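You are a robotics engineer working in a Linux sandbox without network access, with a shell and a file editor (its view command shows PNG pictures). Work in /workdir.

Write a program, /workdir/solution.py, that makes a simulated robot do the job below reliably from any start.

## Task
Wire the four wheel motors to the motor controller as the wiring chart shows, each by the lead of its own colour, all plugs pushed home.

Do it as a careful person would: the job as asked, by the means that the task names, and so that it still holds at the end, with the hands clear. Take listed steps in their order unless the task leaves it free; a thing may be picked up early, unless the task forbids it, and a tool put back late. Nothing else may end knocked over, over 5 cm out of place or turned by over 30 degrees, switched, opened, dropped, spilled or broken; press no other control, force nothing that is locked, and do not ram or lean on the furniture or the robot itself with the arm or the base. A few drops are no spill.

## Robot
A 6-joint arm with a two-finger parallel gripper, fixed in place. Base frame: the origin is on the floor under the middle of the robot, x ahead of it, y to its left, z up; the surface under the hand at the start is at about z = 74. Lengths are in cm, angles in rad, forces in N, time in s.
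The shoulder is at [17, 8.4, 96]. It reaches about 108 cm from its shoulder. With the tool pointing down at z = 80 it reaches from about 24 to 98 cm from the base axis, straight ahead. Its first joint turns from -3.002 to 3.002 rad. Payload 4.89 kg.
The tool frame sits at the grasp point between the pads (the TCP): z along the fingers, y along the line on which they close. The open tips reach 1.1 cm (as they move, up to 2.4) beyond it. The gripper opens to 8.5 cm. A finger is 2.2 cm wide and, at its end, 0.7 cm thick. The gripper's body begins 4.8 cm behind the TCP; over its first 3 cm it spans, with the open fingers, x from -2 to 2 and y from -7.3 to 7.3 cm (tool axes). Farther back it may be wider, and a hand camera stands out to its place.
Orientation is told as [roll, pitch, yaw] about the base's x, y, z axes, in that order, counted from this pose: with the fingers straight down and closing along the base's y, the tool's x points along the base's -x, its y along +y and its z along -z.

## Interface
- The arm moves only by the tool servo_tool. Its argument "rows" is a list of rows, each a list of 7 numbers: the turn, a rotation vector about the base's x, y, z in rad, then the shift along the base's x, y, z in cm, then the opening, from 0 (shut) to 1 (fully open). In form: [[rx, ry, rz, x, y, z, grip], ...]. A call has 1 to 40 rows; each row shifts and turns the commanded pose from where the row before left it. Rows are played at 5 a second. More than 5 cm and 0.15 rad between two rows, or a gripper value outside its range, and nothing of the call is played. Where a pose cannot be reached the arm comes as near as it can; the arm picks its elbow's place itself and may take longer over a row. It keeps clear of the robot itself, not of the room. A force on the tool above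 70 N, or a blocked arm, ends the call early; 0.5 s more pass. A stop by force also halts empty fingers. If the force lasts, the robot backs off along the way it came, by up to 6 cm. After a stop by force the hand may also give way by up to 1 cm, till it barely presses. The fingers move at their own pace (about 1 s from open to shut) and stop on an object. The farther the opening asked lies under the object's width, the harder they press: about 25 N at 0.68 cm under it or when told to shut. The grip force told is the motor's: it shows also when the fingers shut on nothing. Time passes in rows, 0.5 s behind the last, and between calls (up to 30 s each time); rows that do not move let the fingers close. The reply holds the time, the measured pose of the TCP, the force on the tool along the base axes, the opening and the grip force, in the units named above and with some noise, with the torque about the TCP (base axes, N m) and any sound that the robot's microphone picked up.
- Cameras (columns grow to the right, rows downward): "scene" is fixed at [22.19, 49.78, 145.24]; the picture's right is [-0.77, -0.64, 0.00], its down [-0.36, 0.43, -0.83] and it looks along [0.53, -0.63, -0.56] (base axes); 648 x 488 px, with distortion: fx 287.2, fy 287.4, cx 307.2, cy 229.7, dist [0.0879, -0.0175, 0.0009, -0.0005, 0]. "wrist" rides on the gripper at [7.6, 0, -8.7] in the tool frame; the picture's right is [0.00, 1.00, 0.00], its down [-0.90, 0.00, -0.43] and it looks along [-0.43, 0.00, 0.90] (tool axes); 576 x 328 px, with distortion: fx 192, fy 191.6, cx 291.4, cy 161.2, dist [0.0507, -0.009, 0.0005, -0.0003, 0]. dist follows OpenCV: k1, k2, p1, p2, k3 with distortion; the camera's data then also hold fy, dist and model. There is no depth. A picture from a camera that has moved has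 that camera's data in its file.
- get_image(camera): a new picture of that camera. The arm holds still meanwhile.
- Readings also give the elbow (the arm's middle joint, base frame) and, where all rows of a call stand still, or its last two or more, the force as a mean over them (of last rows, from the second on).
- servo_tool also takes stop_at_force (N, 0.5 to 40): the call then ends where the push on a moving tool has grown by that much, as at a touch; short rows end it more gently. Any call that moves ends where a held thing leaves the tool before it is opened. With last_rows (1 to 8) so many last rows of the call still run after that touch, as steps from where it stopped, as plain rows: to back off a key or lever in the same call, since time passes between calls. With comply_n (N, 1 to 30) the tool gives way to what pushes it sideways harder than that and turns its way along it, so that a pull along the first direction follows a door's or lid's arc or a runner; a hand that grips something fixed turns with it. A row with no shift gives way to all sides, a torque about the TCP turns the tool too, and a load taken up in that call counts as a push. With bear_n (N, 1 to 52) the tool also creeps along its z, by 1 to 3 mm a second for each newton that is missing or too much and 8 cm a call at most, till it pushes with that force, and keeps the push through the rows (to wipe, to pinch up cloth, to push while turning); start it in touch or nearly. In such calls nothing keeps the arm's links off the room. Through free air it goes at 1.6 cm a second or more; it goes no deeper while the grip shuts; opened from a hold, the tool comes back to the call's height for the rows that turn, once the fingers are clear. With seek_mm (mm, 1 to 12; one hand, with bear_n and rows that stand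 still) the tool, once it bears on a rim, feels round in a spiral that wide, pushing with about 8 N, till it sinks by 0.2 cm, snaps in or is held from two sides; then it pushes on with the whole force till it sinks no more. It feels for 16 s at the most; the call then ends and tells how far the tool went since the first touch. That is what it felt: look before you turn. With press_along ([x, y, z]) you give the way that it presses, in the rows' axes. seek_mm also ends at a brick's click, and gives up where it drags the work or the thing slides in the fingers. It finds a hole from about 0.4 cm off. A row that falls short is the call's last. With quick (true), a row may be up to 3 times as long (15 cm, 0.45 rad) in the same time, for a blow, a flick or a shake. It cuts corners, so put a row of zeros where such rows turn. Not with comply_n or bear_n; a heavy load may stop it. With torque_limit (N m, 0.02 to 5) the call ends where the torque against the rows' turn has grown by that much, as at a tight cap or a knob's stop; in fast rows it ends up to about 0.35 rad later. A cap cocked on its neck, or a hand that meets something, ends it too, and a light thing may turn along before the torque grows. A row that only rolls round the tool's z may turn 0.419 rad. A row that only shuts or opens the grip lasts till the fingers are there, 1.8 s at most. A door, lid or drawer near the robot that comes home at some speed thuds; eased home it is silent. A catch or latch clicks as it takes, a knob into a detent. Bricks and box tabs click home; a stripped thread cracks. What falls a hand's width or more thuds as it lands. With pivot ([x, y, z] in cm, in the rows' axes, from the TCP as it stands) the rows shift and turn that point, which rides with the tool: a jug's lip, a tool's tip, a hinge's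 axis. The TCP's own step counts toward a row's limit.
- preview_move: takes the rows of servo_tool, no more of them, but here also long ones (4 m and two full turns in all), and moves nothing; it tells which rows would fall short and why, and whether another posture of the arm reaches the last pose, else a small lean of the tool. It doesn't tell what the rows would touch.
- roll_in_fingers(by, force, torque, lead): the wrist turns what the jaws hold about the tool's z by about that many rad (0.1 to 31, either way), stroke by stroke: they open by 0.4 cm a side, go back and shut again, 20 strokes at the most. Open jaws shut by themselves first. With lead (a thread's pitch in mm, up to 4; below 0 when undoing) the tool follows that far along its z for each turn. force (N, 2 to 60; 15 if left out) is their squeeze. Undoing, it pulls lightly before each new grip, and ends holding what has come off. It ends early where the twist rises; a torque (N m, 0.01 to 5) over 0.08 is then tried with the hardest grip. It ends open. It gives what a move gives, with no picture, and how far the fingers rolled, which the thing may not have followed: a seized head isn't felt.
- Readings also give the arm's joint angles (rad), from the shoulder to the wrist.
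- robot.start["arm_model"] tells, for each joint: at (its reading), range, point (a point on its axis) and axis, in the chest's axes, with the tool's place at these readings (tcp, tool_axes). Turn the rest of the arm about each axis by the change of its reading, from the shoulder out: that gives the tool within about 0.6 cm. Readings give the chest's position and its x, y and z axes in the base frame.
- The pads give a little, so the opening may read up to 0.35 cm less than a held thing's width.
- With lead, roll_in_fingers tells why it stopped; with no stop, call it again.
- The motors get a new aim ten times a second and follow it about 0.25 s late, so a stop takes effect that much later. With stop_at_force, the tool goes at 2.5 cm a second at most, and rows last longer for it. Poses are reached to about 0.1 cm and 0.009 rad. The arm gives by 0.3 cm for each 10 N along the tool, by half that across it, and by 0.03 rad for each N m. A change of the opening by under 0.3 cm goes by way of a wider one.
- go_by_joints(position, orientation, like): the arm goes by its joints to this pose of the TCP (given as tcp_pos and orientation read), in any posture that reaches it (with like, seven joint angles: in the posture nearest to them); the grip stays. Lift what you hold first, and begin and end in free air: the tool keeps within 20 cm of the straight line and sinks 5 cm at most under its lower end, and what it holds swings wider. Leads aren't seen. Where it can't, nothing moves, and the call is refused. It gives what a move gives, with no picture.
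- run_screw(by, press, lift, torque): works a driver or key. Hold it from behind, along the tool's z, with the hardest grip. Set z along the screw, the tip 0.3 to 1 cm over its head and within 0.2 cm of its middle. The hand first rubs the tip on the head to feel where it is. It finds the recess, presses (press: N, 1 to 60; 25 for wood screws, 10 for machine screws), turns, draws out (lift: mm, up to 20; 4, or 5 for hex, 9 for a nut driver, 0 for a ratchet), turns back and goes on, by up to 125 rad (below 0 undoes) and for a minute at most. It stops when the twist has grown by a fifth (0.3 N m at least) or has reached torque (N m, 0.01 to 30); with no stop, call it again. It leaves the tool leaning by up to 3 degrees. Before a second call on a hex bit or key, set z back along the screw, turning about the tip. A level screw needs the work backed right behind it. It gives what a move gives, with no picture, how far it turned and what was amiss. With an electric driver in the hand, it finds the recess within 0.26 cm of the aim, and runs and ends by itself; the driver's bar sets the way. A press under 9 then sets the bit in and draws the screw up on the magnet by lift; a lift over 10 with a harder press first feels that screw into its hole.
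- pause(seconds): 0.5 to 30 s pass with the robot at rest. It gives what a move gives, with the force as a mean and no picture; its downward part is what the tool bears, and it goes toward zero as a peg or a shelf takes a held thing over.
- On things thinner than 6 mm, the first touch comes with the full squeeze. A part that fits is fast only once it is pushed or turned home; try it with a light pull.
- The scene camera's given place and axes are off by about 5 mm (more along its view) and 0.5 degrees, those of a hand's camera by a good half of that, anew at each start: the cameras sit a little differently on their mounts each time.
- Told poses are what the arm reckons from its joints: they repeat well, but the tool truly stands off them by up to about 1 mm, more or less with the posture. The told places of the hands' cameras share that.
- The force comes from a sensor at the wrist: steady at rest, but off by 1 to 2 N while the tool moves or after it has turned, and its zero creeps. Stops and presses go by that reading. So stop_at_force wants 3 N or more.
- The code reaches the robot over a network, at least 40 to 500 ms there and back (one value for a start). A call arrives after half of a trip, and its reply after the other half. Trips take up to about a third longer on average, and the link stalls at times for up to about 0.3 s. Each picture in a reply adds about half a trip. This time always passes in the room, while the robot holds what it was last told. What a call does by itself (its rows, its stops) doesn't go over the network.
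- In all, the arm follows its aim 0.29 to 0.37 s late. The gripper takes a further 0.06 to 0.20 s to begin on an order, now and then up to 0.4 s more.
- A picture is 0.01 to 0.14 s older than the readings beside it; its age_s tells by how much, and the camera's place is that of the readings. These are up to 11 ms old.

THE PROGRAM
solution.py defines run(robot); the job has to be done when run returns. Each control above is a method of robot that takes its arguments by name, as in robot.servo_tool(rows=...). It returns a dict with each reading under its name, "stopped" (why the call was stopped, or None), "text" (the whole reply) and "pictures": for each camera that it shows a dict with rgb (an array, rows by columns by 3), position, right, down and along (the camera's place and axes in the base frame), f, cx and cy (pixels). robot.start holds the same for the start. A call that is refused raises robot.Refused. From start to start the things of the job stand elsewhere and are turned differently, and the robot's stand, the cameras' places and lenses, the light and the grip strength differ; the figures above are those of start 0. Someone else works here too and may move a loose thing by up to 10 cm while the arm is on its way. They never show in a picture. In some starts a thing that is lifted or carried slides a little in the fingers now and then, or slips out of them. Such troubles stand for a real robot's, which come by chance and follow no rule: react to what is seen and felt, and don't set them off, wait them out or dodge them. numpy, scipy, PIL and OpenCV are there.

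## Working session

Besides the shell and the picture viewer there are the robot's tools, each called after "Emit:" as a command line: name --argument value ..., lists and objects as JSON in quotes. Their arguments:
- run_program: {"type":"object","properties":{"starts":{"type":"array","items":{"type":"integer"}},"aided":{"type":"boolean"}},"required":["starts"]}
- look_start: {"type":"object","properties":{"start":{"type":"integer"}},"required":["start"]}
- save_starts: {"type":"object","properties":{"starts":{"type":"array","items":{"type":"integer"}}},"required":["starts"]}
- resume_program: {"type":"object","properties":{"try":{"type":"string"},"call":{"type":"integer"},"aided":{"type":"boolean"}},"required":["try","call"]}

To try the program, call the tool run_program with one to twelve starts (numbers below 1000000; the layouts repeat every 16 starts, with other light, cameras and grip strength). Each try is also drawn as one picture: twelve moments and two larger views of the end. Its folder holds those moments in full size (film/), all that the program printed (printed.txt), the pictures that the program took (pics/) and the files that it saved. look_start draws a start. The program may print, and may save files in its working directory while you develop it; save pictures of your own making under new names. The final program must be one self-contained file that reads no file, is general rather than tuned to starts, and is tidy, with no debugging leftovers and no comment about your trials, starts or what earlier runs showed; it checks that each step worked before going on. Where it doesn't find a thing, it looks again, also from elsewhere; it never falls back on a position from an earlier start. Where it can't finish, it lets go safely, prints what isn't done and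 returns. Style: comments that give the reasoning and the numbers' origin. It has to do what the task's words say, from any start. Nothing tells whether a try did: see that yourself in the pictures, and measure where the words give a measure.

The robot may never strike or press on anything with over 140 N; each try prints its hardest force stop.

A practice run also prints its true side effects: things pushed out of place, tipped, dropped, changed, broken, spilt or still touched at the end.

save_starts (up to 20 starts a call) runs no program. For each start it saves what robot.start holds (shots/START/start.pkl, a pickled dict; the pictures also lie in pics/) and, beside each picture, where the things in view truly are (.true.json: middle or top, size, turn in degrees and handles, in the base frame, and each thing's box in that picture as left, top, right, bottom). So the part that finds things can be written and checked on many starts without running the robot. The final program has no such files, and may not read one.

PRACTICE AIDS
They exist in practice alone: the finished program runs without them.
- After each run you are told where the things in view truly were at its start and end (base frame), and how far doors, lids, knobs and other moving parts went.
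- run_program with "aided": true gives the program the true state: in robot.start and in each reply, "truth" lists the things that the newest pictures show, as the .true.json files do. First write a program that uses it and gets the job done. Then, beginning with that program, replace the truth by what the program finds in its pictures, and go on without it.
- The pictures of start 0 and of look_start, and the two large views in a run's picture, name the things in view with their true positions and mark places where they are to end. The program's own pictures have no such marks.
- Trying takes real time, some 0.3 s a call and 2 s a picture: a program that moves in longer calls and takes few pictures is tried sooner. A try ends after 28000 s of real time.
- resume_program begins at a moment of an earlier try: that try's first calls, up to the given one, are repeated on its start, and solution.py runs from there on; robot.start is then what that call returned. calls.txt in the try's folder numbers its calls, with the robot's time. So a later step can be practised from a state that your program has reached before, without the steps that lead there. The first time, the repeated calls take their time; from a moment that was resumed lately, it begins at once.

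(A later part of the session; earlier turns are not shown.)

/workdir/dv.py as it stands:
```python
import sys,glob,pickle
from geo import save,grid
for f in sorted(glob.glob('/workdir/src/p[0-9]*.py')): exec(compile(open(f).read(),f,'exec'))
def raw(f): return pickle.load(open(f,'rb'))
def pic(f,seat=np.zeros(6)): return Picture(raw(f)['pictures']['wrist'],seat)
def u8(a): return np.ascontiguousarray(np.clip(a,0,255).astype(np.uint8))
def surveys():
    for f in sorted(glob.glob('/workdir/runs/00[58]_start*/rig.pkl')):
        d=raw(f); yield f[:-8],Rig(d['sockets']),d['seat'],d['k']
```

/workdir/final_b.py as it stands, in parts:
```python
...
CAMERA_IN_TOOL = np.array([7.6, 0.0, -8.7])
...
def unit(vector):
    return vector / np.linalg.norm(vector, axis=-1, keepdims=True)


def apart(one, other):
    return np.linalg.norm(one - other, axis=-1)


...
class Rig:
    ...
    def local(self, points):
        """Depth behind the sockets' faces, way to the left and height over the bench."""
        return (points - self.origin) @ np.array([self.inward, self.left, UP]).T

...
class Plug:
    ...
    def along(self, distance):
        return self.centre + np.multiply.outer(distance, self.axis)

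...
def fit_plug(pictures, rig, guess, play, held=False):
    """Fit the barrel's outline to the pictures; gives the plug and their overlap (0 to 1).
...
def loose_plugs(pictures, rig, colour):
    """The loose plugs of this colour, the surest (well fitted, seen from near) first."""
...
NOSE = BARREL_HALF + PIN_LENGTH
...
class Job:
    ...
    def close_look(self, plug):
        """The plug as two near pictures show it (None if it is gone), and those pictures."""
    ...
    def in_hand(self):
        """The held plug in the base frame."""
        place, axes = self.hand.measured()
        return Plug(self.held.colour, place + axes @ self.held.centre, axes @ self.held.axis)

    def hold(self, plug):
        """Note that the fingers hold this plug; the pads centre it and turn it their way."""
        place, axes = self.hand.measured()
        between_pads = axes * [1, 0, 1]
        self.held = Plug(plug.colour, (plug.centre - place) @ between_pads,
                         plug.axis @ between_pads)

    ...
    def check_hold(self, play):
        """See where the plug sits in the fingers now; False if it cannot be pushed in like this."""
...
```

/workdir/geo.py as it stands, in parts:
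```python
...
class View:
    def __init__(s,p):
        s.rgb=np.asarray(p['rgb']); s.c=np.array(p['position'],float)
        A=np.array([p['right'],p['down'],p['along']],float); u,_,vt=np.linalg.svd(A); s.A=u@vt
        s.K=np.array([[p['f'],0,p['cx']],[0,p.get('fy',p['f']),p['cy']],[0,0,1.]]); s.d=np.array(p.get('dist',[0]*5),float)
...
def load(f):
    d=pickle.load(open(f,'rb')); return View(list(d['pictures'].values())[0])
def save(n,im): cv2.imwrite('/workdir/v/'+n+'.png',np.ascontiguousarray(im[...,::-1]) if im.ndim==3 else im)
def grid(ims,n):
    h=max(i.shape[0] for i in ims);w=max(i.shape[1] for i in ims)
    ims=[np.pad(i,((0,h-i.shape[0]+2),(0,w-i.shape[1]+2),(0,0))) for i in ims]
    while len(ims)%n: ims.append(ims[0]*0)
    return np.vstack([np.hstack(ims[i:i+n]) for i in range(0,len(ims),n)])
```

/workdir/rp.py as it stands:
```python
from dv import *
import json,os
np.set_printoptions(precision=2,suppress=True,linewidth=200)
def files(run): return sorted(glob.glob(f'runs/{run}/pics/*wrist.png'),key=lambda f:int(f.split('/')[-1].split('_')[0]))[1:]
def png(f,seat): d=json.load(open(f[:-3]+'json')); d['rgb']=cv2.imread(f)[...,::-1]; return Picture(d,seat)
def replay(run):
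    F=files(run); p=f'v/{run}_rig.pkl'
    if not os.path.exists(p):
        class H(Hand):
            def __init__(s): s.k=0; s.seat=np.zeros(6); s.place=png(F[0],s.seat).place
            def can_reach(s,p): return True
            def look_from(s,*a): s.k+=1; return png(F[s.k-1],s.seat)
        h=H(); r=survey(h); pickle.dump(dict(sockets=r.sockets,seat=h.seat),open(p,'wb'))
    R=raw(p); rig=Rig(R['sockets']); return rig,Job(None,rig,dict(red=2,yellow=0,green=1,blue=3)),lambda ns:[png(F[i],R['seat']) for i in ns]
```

View /workdir/v/a.png

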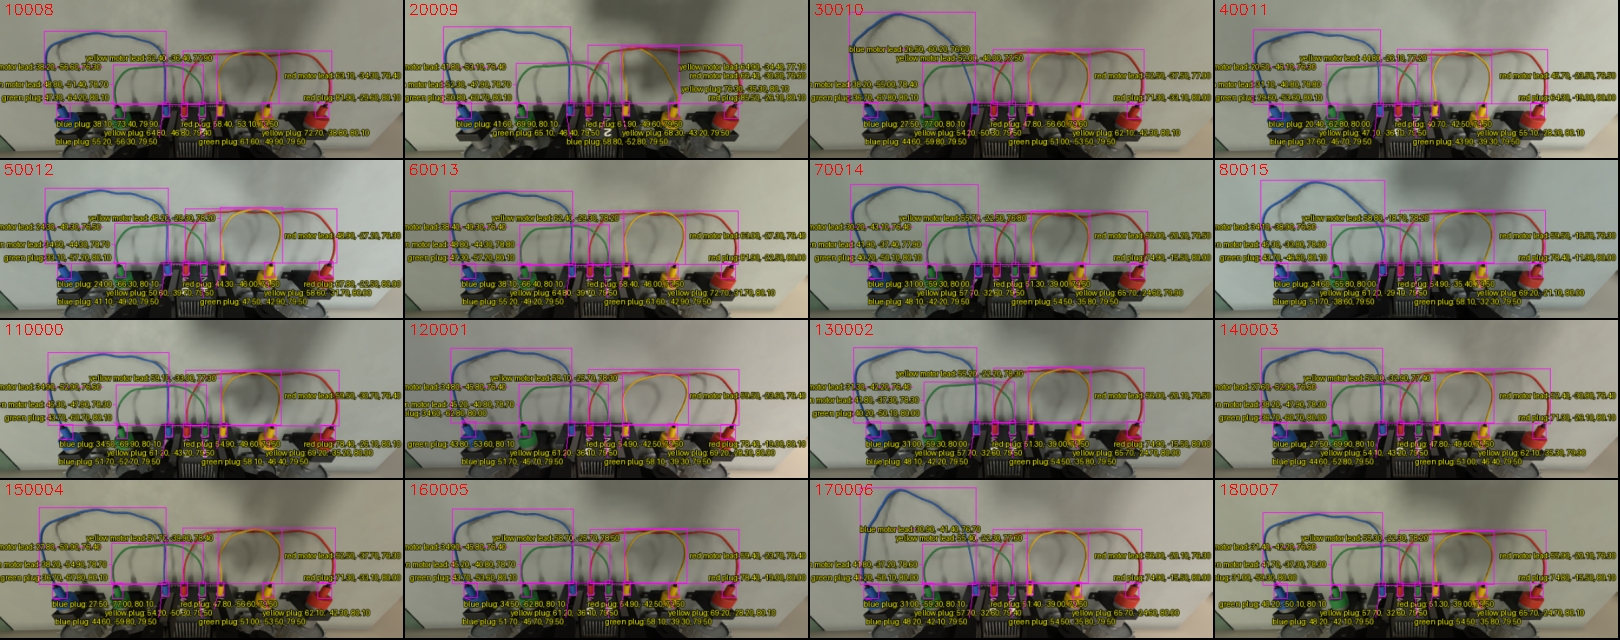

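View /workdir/v/b.png

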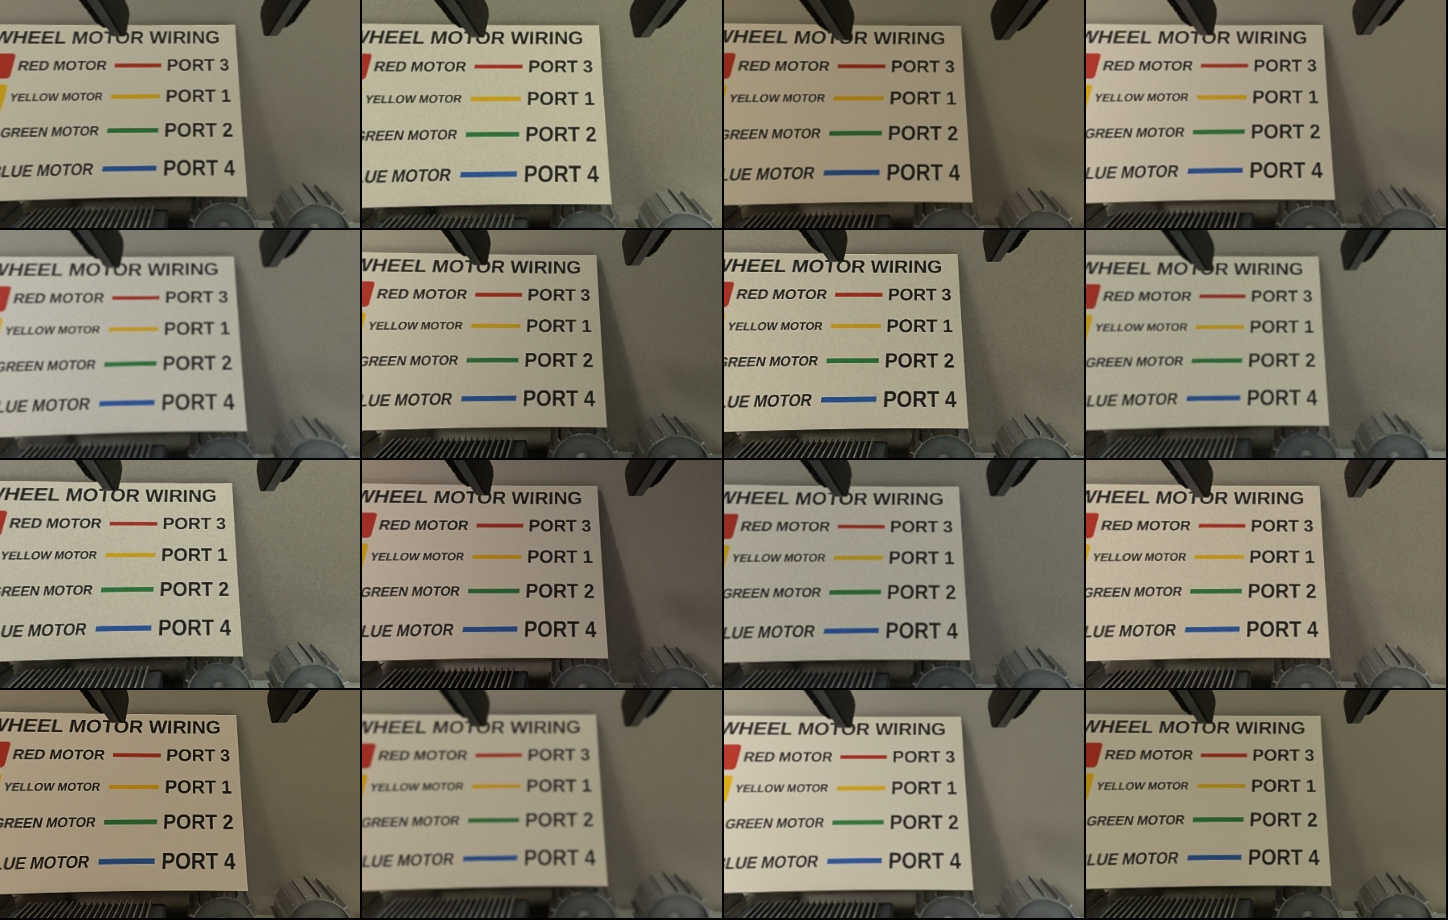

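```bash
cd /workdir; cat > t17.py <<'E'
from rp import *
from geo import save,grid
ims=[]
for run,pat,offs in (('020_start60013','PO',(-1,0,6,7)),('020_start40011','Pss',(0,1,2,3)),('020_start80015','Pss',(0,1,2,3))):
    F=files(run); J=[json.load(open(f[:-3]+'json')) for f in F]
    z=np.array([j['position'][2]-74 for j in J])
    s=''.join('P' if h<12.5 else 's' if h<19 else '.' if h<26 else 'O' for h in z)
    i=s.index(pat)
    for o in offs:
        f=F[i+o]; im=np.ascontiguousarray(cv2.imread(f)[::-1,::-1,::-1][:,88:488]); cv2.putText(im,run[9:]+' '+f.split('/')[-1][:-10],(3,320),0,.5,(255,0,255),1); ims.append(im)
    a=int(F[i].split('/')[-1].split('_')[0]); b=int(F[i+(1 if pat=='PO' else 2)].split('/')[-1].split('_')[0])
    print(run,i,'; '.join(open(f'runs/{run}/calls.txt').read().split('\n')[a-1:b]))
save('a',grid(ims,4))
E
python3 t17.py
```

```text
020_start60013 96 464 971.1 s servo_tool; 465 973.0 s servo_tool; 466 973.3 s preview_move; 467 974.8 s servo_tool; 468 975.1 s get_image; 469 975.5 s preview_move; 470 980.0 s servo_tool; 471 980.3 s get_image; 472 980.7 s preview_move; 473 982.8 s servo_tool; 474 983.1 s get_image
020_start40011 51 230 427.8 s preview_move; 231 430.3 s servo_tool; 232 430.3 s get_image; 233 430.5 s preview_move; 234 433.0 s servo_tool; 235 433.1 s get_image; 236 433.3 s preview_move; 237 435.8 s servo_tool; 238 435.9 s get_image; 239 436.8 s preview_move; 240 441.4 s servo_tool; 241 441.5 s get_image
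020_start80015 42 189 346.1 s servo_tool; 190 346.1 s get_image; 191 346.4 s preview_move; 192 349.0 s servo_tool; 193 349.1 s get_image; 194 349.2 s preview_move; 195 351.8 s servo_tool; 196 351.9 s get_image; 197 352.1 s preview_move; 198 354.7 s servo_tool; 199 354.8 s get_image
```

View /workdir/v/a.png

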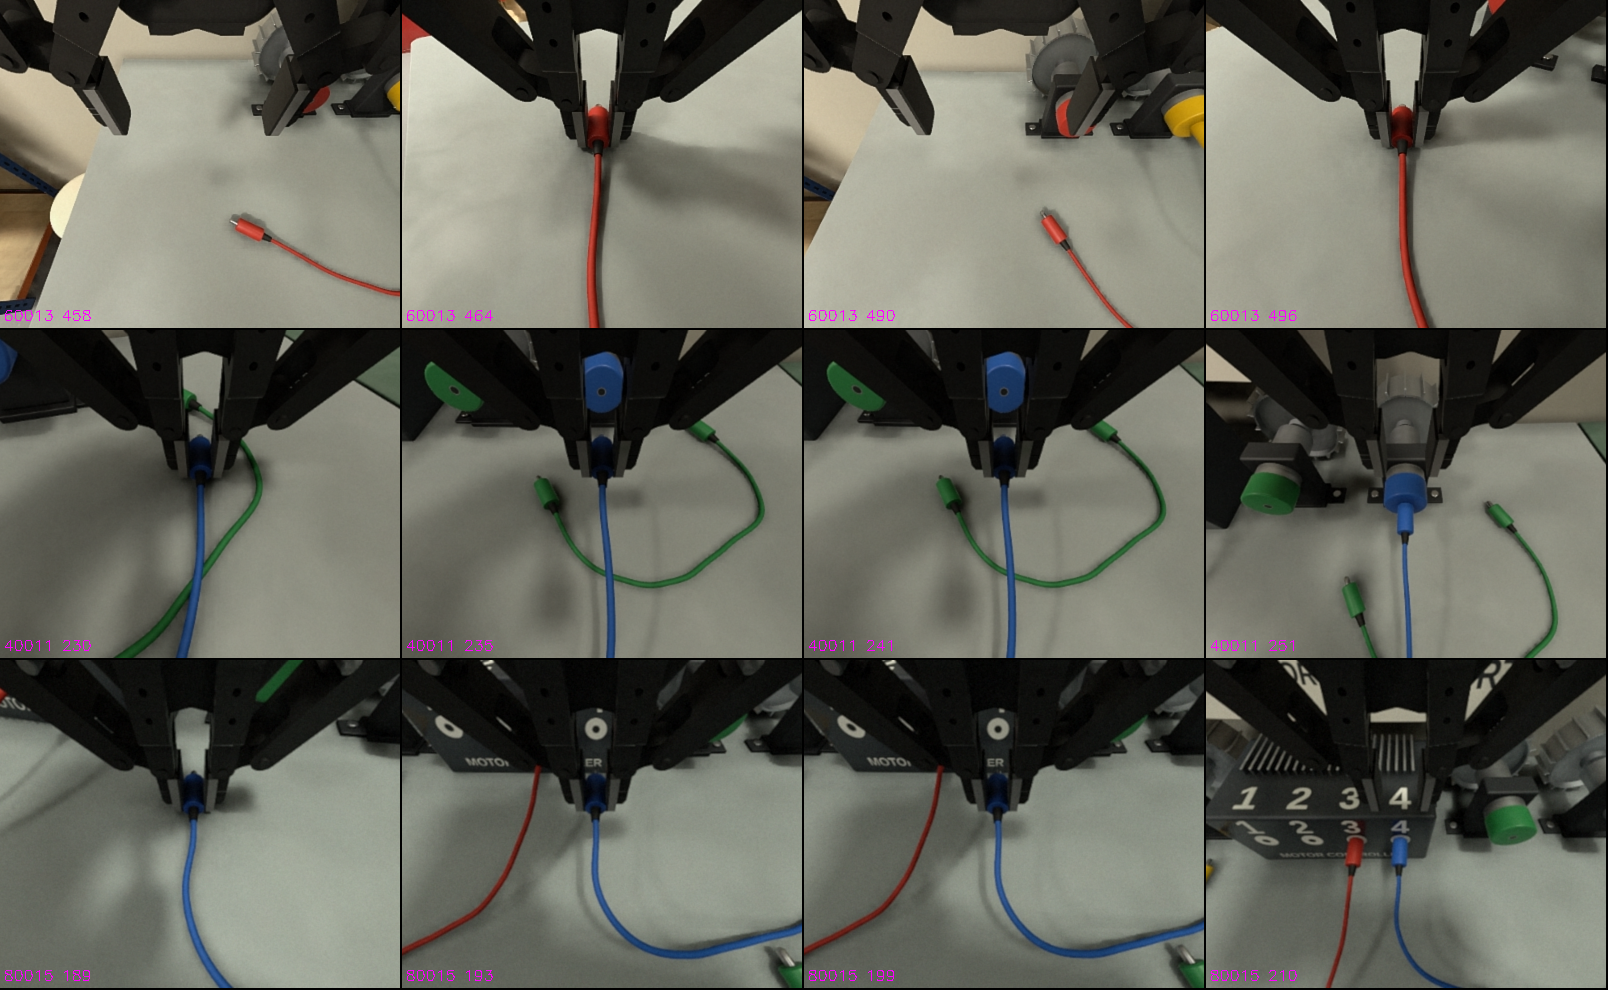

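```bash
cd /workdir; cat > t18.py <<'E'
from rp import *
for run,i,n in (('020_start60013',96,1),('020_start40011',51,3),('020_start80015',42,3)):
    C=open(f'runs/{run}/calls.txt').read().split('\n'); G=[k for k,c in enumerate(C) if 'get_image' in c]
    print(run,'; '.join(c.replace('servo_tool','').replace(' s ',' ') for c in C[G[i]:G[i+n]+1]))
for run,i,col,name in (('020_start40011',51,'blue','blue'),('020_start80015',42,'blue',3)):
    rig,job,L=replay(run)
    def pose(p):
        r,d,a=p.told_axes; y=r; x=-0.9*d-0.43*a; z=-0.43*d+0.9*a; A=np.array([unit(x),y,unit(z)]).T
        return p.told_place-A@CAMERA_IN_TOOL,A
    P=L([i-2,i-1,i,i+1,i+2])
    class H:
        reading=dict(opening=1.49)
        def measured(s): return pose(s.p)
        def look(s): return s.p
    h=job.hand=H(); h.p=P[2]
    pl=min(loose_plugs(P[:2],rig,col),key=lambda q:apart(q.centre,pose(P[2])[0]))
    it=iter(P[:2]); job.look_down=lambda *a: next(it); pl,_=job.close_look(pl)
    job.hold(pl); print(run,job.held.centre,job.held.axis, job.check_hold((0.5,0,0,0,0.02)),job.held.centre,job.held.axis)
    for p,play in ((P[3],(0,0,.15,0,.03)),(P[4],(0,0,.3,0,.06))):
        h.p=p; r=job.in_hand(); s,o=fit_plug([p],rig,r,play,held=True); s2,o2=fit_plug([p],rig,r,(.5,0,.3,0,.06),held=True)
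        print('  ',s.along(NOSE)-r.along(NOSE),o,'|',s2.along(NOSE)-r.along(NOSE),o2,rig.local(r.along(NOSE)),rig.local(rig.sockets[name]))
E
python3 t18.py
```

```text
020_start60013 414 853.1 get_image; 415 857.5 ; 416 862.4 ; 417 863.9 ; 418 865.1 ; 419 870.2 ; 420 872.1 ; 421 874.4 ; 422 874.7 preview_move; 423 876.6 ; 424 876.9 get_image
020_start40011 198 342.1 get_image; 199 346.2 ; 200 351.4 ; 201 353.2 ; 202 353.3 get_image; 203 356.4 ; 204 359.4 ; 205 366.6 ; 206 370.5 ; 207 370.6 get_image; 208 373.6 ; 209 376.2 ; 210 385.0 ; 211 386.7 ; 212 388.2 ; 213 389.9 ; 214 390.0 preview_move; 215 391.3 ; 216 391.4 get_image
020_start80015 159 256.2 get_image; 160 260.4 ; 161 264.1 ; 162 266.3 ; 163 266.4 get_image; 164 269.5 ; 165 272.6 ; 166 280.8 ; 167 284.8 ; 168 284.8 get_image; 169 288.1 ; 170 290.4 ; 171 301.1 ; 172 303.3 ; 173 305.1 ; 174 306.9 ; 175 306.9 preview_move; 176 308.3 ; 177 308.4 get_image
020_start40011 [-0.4   0.    1.97] [-0.99  0.    0.15] True [-0.4   0.    1.97] [-0.99  0.    0.15]
   [-0.    0.   -0.13] 0.8954802259887006 | [ 0.58 -0.58 -0.64] 0.9715189873417721 [ -5.97 -30.98   6.01] [ -0.02 -31.     5.99]
   [-0.    0.   -0.13] 0.9052631578947369 | [ 0.61 -0.61 -0.65] 0.9706744868035191 [ -6.   -30.96   6.01] [ -0.02 -31.     5.99]
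020_start80015 [-0.27  0.    1.9 ] [-0.99  0.    0.15] True [-0.27  0.    1.9 ] [-0.99  0.    0.15]
   [-0.    0.   -0.06] 0.8899253731343284 | [ 0.62 -0.62 -0.62] 0.9387755102040817 [-5.89 -6.74  5.46] [-0.01 -6.75  5.47]
   [-0.    0.    0.01] 0.9044117647058824 | [ 0.55 -0.55 -0.47] 0.9537223340040242 [-5.99 -6.7   5.53] [-0.01 -6.75  5.47]
```

```bash
cd /workdir; cmp solution.py final_b.py && cat > solution.py <<'E'
def run(robot):
    print(robot.start["stopped"]); print(robot.start["text"][:900])
E
```

```text
(no output)
```

Emit:
resume_program --try "020_start80015" --call 166

```text
start 80015: the program ran to its end; ended at 281 s after 0 calls; force stops 0; side effects: blue motor lead b is still touched; picture: runs/022_start80015/film.png
truly, at the start (base frame, cm): red motor lead middle [52.2, -5.1, 73.9]; red plug middle [68.2, 4.2, 74.7], turned -111.0 degrees; red plug middle [57.9, -22.8, 74.7], turned -111.0 degrees; yellow motor lead middle [69.3, -9.4, 74.3]; yellow plug middle [81.9, -9.7, 74.7], turned -140.0 degrees; yellow plug middle [67.3, -21.9, 74.7], turned -140.0 degrees; green motor lead middle [21.7, -41.1, 74.3]; green plug middle [22.8, -53.7, 74.7], turned -126.0 degrees; green plug middle [34.0, -38.4, 74.7], turned -126.0 degrees; blue motor lead middle [30.9, -49.4, 74.2]; blue plug middle [33.7, -67.9, 74.7], turned -121.0 degrees; blue plug middle [48.7, -43.1, 74.7], turned -121.0 degrees
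truly, at the end (base frame, cm): red motor lead middle [52.9, -13.0, 75.4]; red plug middle [67.9, 4.0, 74.8], turned -81.0 degrees; red plug middle [54.9, -35.4, 79.5], turned -135.0 degrees; yellow motor lead middle [67.8, -7.9, 74.3]; yellow plug middle [79.9, -5.4, 74.7], turned -133.0 degrees; yellow plug middle [67.3, -21.8, 74.8], turned -141.0 degrees; green motor lead middle [19.4, -40.1, 74.3]; green plug middle [22.6, -53.8, 74.8], turned -128.0 degrees; green plug middle [30.3, -34.6, 74.8], turned -118.0 degrees; blue motor lead middle [34.7, -45.4, 75.3]; blue plug middle [51.4, -38.4, 79.4], turned -134.0 degrees; cache leaflet middle [44.0, -58.1, 54.3], turned -135.0 degrees
stopped in row 6: it sank and bears again, or is held from two sides; the commanded pose is now the measured one
time: 280.8
tcp_pos: [51.05, -37.96, 81.36]
orientation: [-0.033, -0.143, -0.775]
contact_force: [0.2, 0.3, -0.1]
mean force: [-5.47, 4.31, 0.41]
wrist_torque: [0.16, -0.04, 0.04]
opening: 1.48
finger_force: 22.4
joint angles: [-0.925, 0.464, 0.0, 1.986, 2.595, 1.581, -0.15]
elbow: [18.0, -14.78, 134.0]
joints allow a turn about the tool's z of: [3.142, -2.793]
the tool went since the first touch: [0.14, -0.09, -0.11]
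chest position: [0.0, -0.01, 96.0]
chest axes: [[1.0, 0.0, 0.0], [0.0, 1.0, 0.0], [0.0, 0.0, 1.0]]
stopped in row 6: it sank and bears again, or is held from two sides; the commanded pose is now the measured one
```

Emit:
resume_program --try "020_start40011" --call 205

```text
start 40011: the program ran to its end; ended at 367 s after 0 calls; force stops 0; side effects: blue motor lead a is still touched; picture: runs/023_start40011/film.png
truly, at the start (base frame, cm): red motor lead middle [41.4, -12.5, 74.3]; red plug middle [59.7, -15.9, 74.7], turned -150.0 degrees; red plug middle [34.3, -29.7, 74.7], turned -151.0 degrees; yellow motor lead middle [52.6, -11.2, 74.3]; yellow plug middle [64.9, -8.1, 74.7], turned -124.0 degrees; yellow plug middle [54.1, -23.8, 74.7], turned -125.0 degrees; green motor lead middle [8.9, -61.6, 74.3]; green plug middle [14.2, -73.1, 74.7], turned -107.0 degrees; green plug middle [19.7, -54.9, 74.7], turned -107.0 degrees; blue motor lead middle [7.7, -48.9, 74.3]; blue plug middle [9.1, -67.5, 74.8], turned -124.0 degrees; blue plug middle [25.6, -43.6, 74.7], turned -125.0 degrees
truly, at the end (base frame, cm): red motor lead middle [41.2, -23.1, 75.4]; red plug middle [59.5, -16.6, 74.8], turned -117.0 degrees; red plug middle [40.7, -42.5, 79.5], turned -135.0 degrees; yellow motor lead middle [47.3, -21.6, 76.2]; yellow plug middle [59.4, -12.0, 74.8], turned -88.0 degrees; yellow plug middle [47.1, -36.1, 79.5], turned -136.0 degrees; green motor lead middle [8.9, -61.6, 74.3]; green plug middle [14.2, -73.1, 74.8], turned -107.0 degrees; green plug middle [19.7, -54.9, 74.8], turned -107.0 degrees; blue motor lead middle [20.6, -45.6, 76.5]; blue plug middle [20.2, -62.5, 80.0], turned -136.0 degrees
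stopped in row 6: it sank and bears again, or is held from two sides; the commanded pose is now the measured one
time: 366.6
tcp_pos: [19.71, -62.1, 82.01]
orientation: [0.014, -0.135, -0.805]
contact_force: [-0.6, -0.1, -0.6]
mean force: [-6.21, 3.65, -0.64]
wrist_torque: [-0.02, -0.04, 0.01]
opening: 1.48
finger_force: 38.6
joint angles: [-1.607, 0.532, 0.0, 1.813, 2.429, 1.464, -0.799]
elbow: [5.88, -21.6, 132.6]
joints allow a turn about the tool's z of: [3.84, -2.269]
the tool went since the first touch: [0.15, -0.13, 0.03]
chest position: [-0.0, -0.0, 95.98]
chest axes: [[1.0, 0.0001, 0.0001], [-0.0001, 1.0, 0.0], [-0.0001, 0.0, 1.0]]
stopped in row 6: it sank and bears again, or is held from two sides; the commanded pose is now the measured one
```

Emit:
resume_program --try "020_start60013" --call 416

```text
start 60013: the program ran to its end; ended at 863 s after 0 calls; force stops 0; side effects: red motor lead a is still touched; picture: runs/024_start60013/film.png
truly, at the start (base frame, cm): red motor lead middle [63.4, -6.2, 73.2]; red plug middle [81.7, -5.3, 74.7], turned -139.0 degrees; red plug middle [60.3, -24.2, 74.7], turned -139.0 degrees; yellow motor lead middle [80.2, -15.5, 74.3]; yellow plug middle [92.9, -14.8, 74.7], turned -136.0 degrees; yellow plug middle [79.2, -28.1, 74.7], turned -136.0 degrees; green motor lead middle [32.7, -55.2, 74.3]; green plug middle [30.2, -67.6, 74.7], turned -143.0 degrees; green plug middle [45.3, -56.1, 74.7], turned -143.0 degrees; blue motor lead middle [33.3, -41.6, 74.3]; blue plug middle [32.0, -60.2, 74.8], turned -134.0 degrees; blue plug middle [51.8, -38.9, 74.7], turned -133.0 degrees
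truly, at the end (base frame, cm): red motor lead middle [60.7, -25.5, 77.2]; red plug middle [77.2, -17.0, 83.0], turned -130.0 degrees; red plug middle [58.4, -46.0, 79.5], turned -135.0 degrees; yellow motor lead middle [62.4, -29.3, 78.2]; yellow plug middle [72.7, -31.7, 80.1], turned -135.0 degrees; yellow plug middle [64.8, -39.7, 79.5], turned -135.0 degrees; green motor lead middle [48.8, -44.3, 78.8]; green plug middle [47.3, -57.2, 80.1], turned -136.0 degrees; green plug middle [61.6, -42.9, 79.5], turned -135.0 degrees; blue motor lead middle [38.4, -49.3, 76.4]; blue plug middle [38.1, -66.4, 80.1], turned -135.0 degrees; blue plug middle [55.2, -49.2, 79.5], turned -135.0 degrees
stopped in row 10: the force on the tool changed by as much as was asked; the commanded pose now lies on the row's line, as far along as the tool got
time: 862.4
tcp_pos: [76.7, -16.6, 84.89]
orientation: [0.002, -0.147, -0.707]
contact_force: [-3.6, 0.9, 1.9]
wrist_torque: [-0.08, -0.51, 0.02]
opening: 1.48
finger_force: 37.2
joint angles: [-0.401, 0.658, 0.0, 1.515, 2.313, 1.613, 0.302]
elbow: [30.2, -9.49, 129.61]
joints allow a turn about the tool's z of: [2.618, -3.316]
chest position: [0.01, 0.0, 96.0]
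chest axes: [[1.0, 0.0, 0.0], [0.0, 1.0, 0.0], [0.0, 0.0, 1.0]]
stopped in row 10: the force on the tool changed by as much as was asked; the commanded pose now lies on the row's line, as far along as the tool got
```

```bash
cd /workdir; cp final_b.py solution.py; md5sum solution.py
```

```text
8f512f79e92aef8a1c62447dc9e20839  solution.py
```

```bash
cd /workdir; for d in runs/00[1-4]_*; do echo $d $(wc -l < $d/solution.py) lines, $(wc -l < $d/calls.txt) calls, truth: $(cat $d/*.pkl 2>/dev/null | grep -ac truth); done; for d in runs/00[5-9]_* runs/01[0-5]_*; do grep -laq truth $d/*.pkl 2>/dev/null || echo no truth $d; done; cmp solution.py runs/021_start180007/solution.py && echo same
```

```text
runs/002_start0 40 lines, 19 calls, truth: 10
runs/003_start0 65 lines, 61 calls, truth: 18
no truth runs/006_start1
no truth runs/007_start12
same
```

```bash
cd /workdir; ls runs | head -14; for d in runs/006_start1 runs/007_start12 runs/003_start0; do echo $d $(wc -l < $d/solution.py) lines $(wc -l < $d/calls.txt) calls; ls $d | head -8 | tr '\n' ' '; tail -c 250 $d/printed.txt; echo; done; tail -12 runs/006_start1/solution.py | cut -c1-160; echo ...; tail -12 runs/007_start12/solution.py | cut -c1-160
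```

```text
002_start0
003_start0
005_start0
005_start1
005_start2
005_start8
006_start1
007_start12
008_start1
008_start10
008_start11
008_start12
008_start14
008_start2
runs/006_start1 430 lines 200 calls
calls.txt film film.png pics printed.txt solution.py  0.8 None
..xxx ..... x.... x.... x.... x.... 
h 3 lean 0.17 -0.78
xxx..x x....x xx.... xx.... xx.... xx.... 
h 3 lean 0.17 -1.98
xxx..x x....x x....x x....x x....x x....x 
h 3 lean 0.17 0.41999999999999993
xxx.xx x....x x....x x..... xx.... xx.... 

runs/007_start12 427 lines 212 calls
calls.txt film film.png pics printed.txt solution.py . xx.... x..... ...... ...... 
h 12 lean 0.17 hd -0.78: xxxx.. xxx... xx.... x..... ...... 
h 22 lean 0.17 hd -0.78: xxxx.. xxx... x..... xx.... ...... 
 {'stopped': None, 'text': 'every row is in reach', 'every row is in reach': '', 'pictures': {}}

runs/003_start0 65 lines 61 calls
L000_above.pkl L001_near.pkl L002_shut.pkl L003_lift.pkl L004_pre.pkl L005_pre2.pkl L006_in.pkl L007_seek.pkl 78]}
depth 0.9858924972248333
open 89.8 [78.34, -26.18, 82.21] [0.007, -0.126, -0.786] F [-0.2, -0.1, -0.9] [0.0, -0.05, 0.01] op 2.96 0.0 {'mean force': [-0.51, 0.1, -0.76]}
    [([78.3, -26.0, 80.1], -135.0, 88), ([54.9, -49.6, 79.5], -135.0, 90)]

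       for hd in ((None,) if h>5 else (-.78,-.78-1.2,-.78+1.2)):
        print('h',h,'lean',lean,hd)
        for b in (-1.4,-1.1,-.8,-.5,-.2,.1):
            s=''
            for r in ((35,40,45,50,55) if h>5 else (30,35,40,45,95,100)):
                p=at_height(r*ahead(b),h);R=tool_axes(b if hd is None else hd,lean)
                q=robot.preview_move(rows=[[*map(float,Rotation.from_matrix(R@hand.axes.T).as_rotvec()),*map(float,p-hand.place),1]])
                bad='short' in q['text'] and 'no row' not in q['text']
                if first or (bad and first is not None): print(q['text'],[k for k in q]); first=None if bad else False
                s+='x' if bad else '.'
            print(s,end=' ')
        print()
...
    out=''
    for h,lean,hd in ((3,.17,-.78),(3,.17,.6),(3,.17,-2.2),(3,.5,-.78),(3,0,-.78),(12,.17,-.78),(22,.17,-.78)):
        out+=f'h {h} lean {lean} hd {hd}: '
        for y in (-35,-45,-55,-65,-80):
            for x in (-5,0,5,10,15,20):
                p=np.array([x,y,BENCH+h]);R=tool_axes(hd,lean)
                q=robot.preview_move(rows=[[*map(float,Rotation.from_matrix(R@hand.axes.T).as_rotvec()),*map(float,p-hand.place),1]])
                out+='x' if 'would fall short' in q else '.'
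                if 'would fall short' not in q: good=q
            out+=' '
        out+='\n'
    print(out,{k:v for k,v in good.items() if k!='truth'})
```

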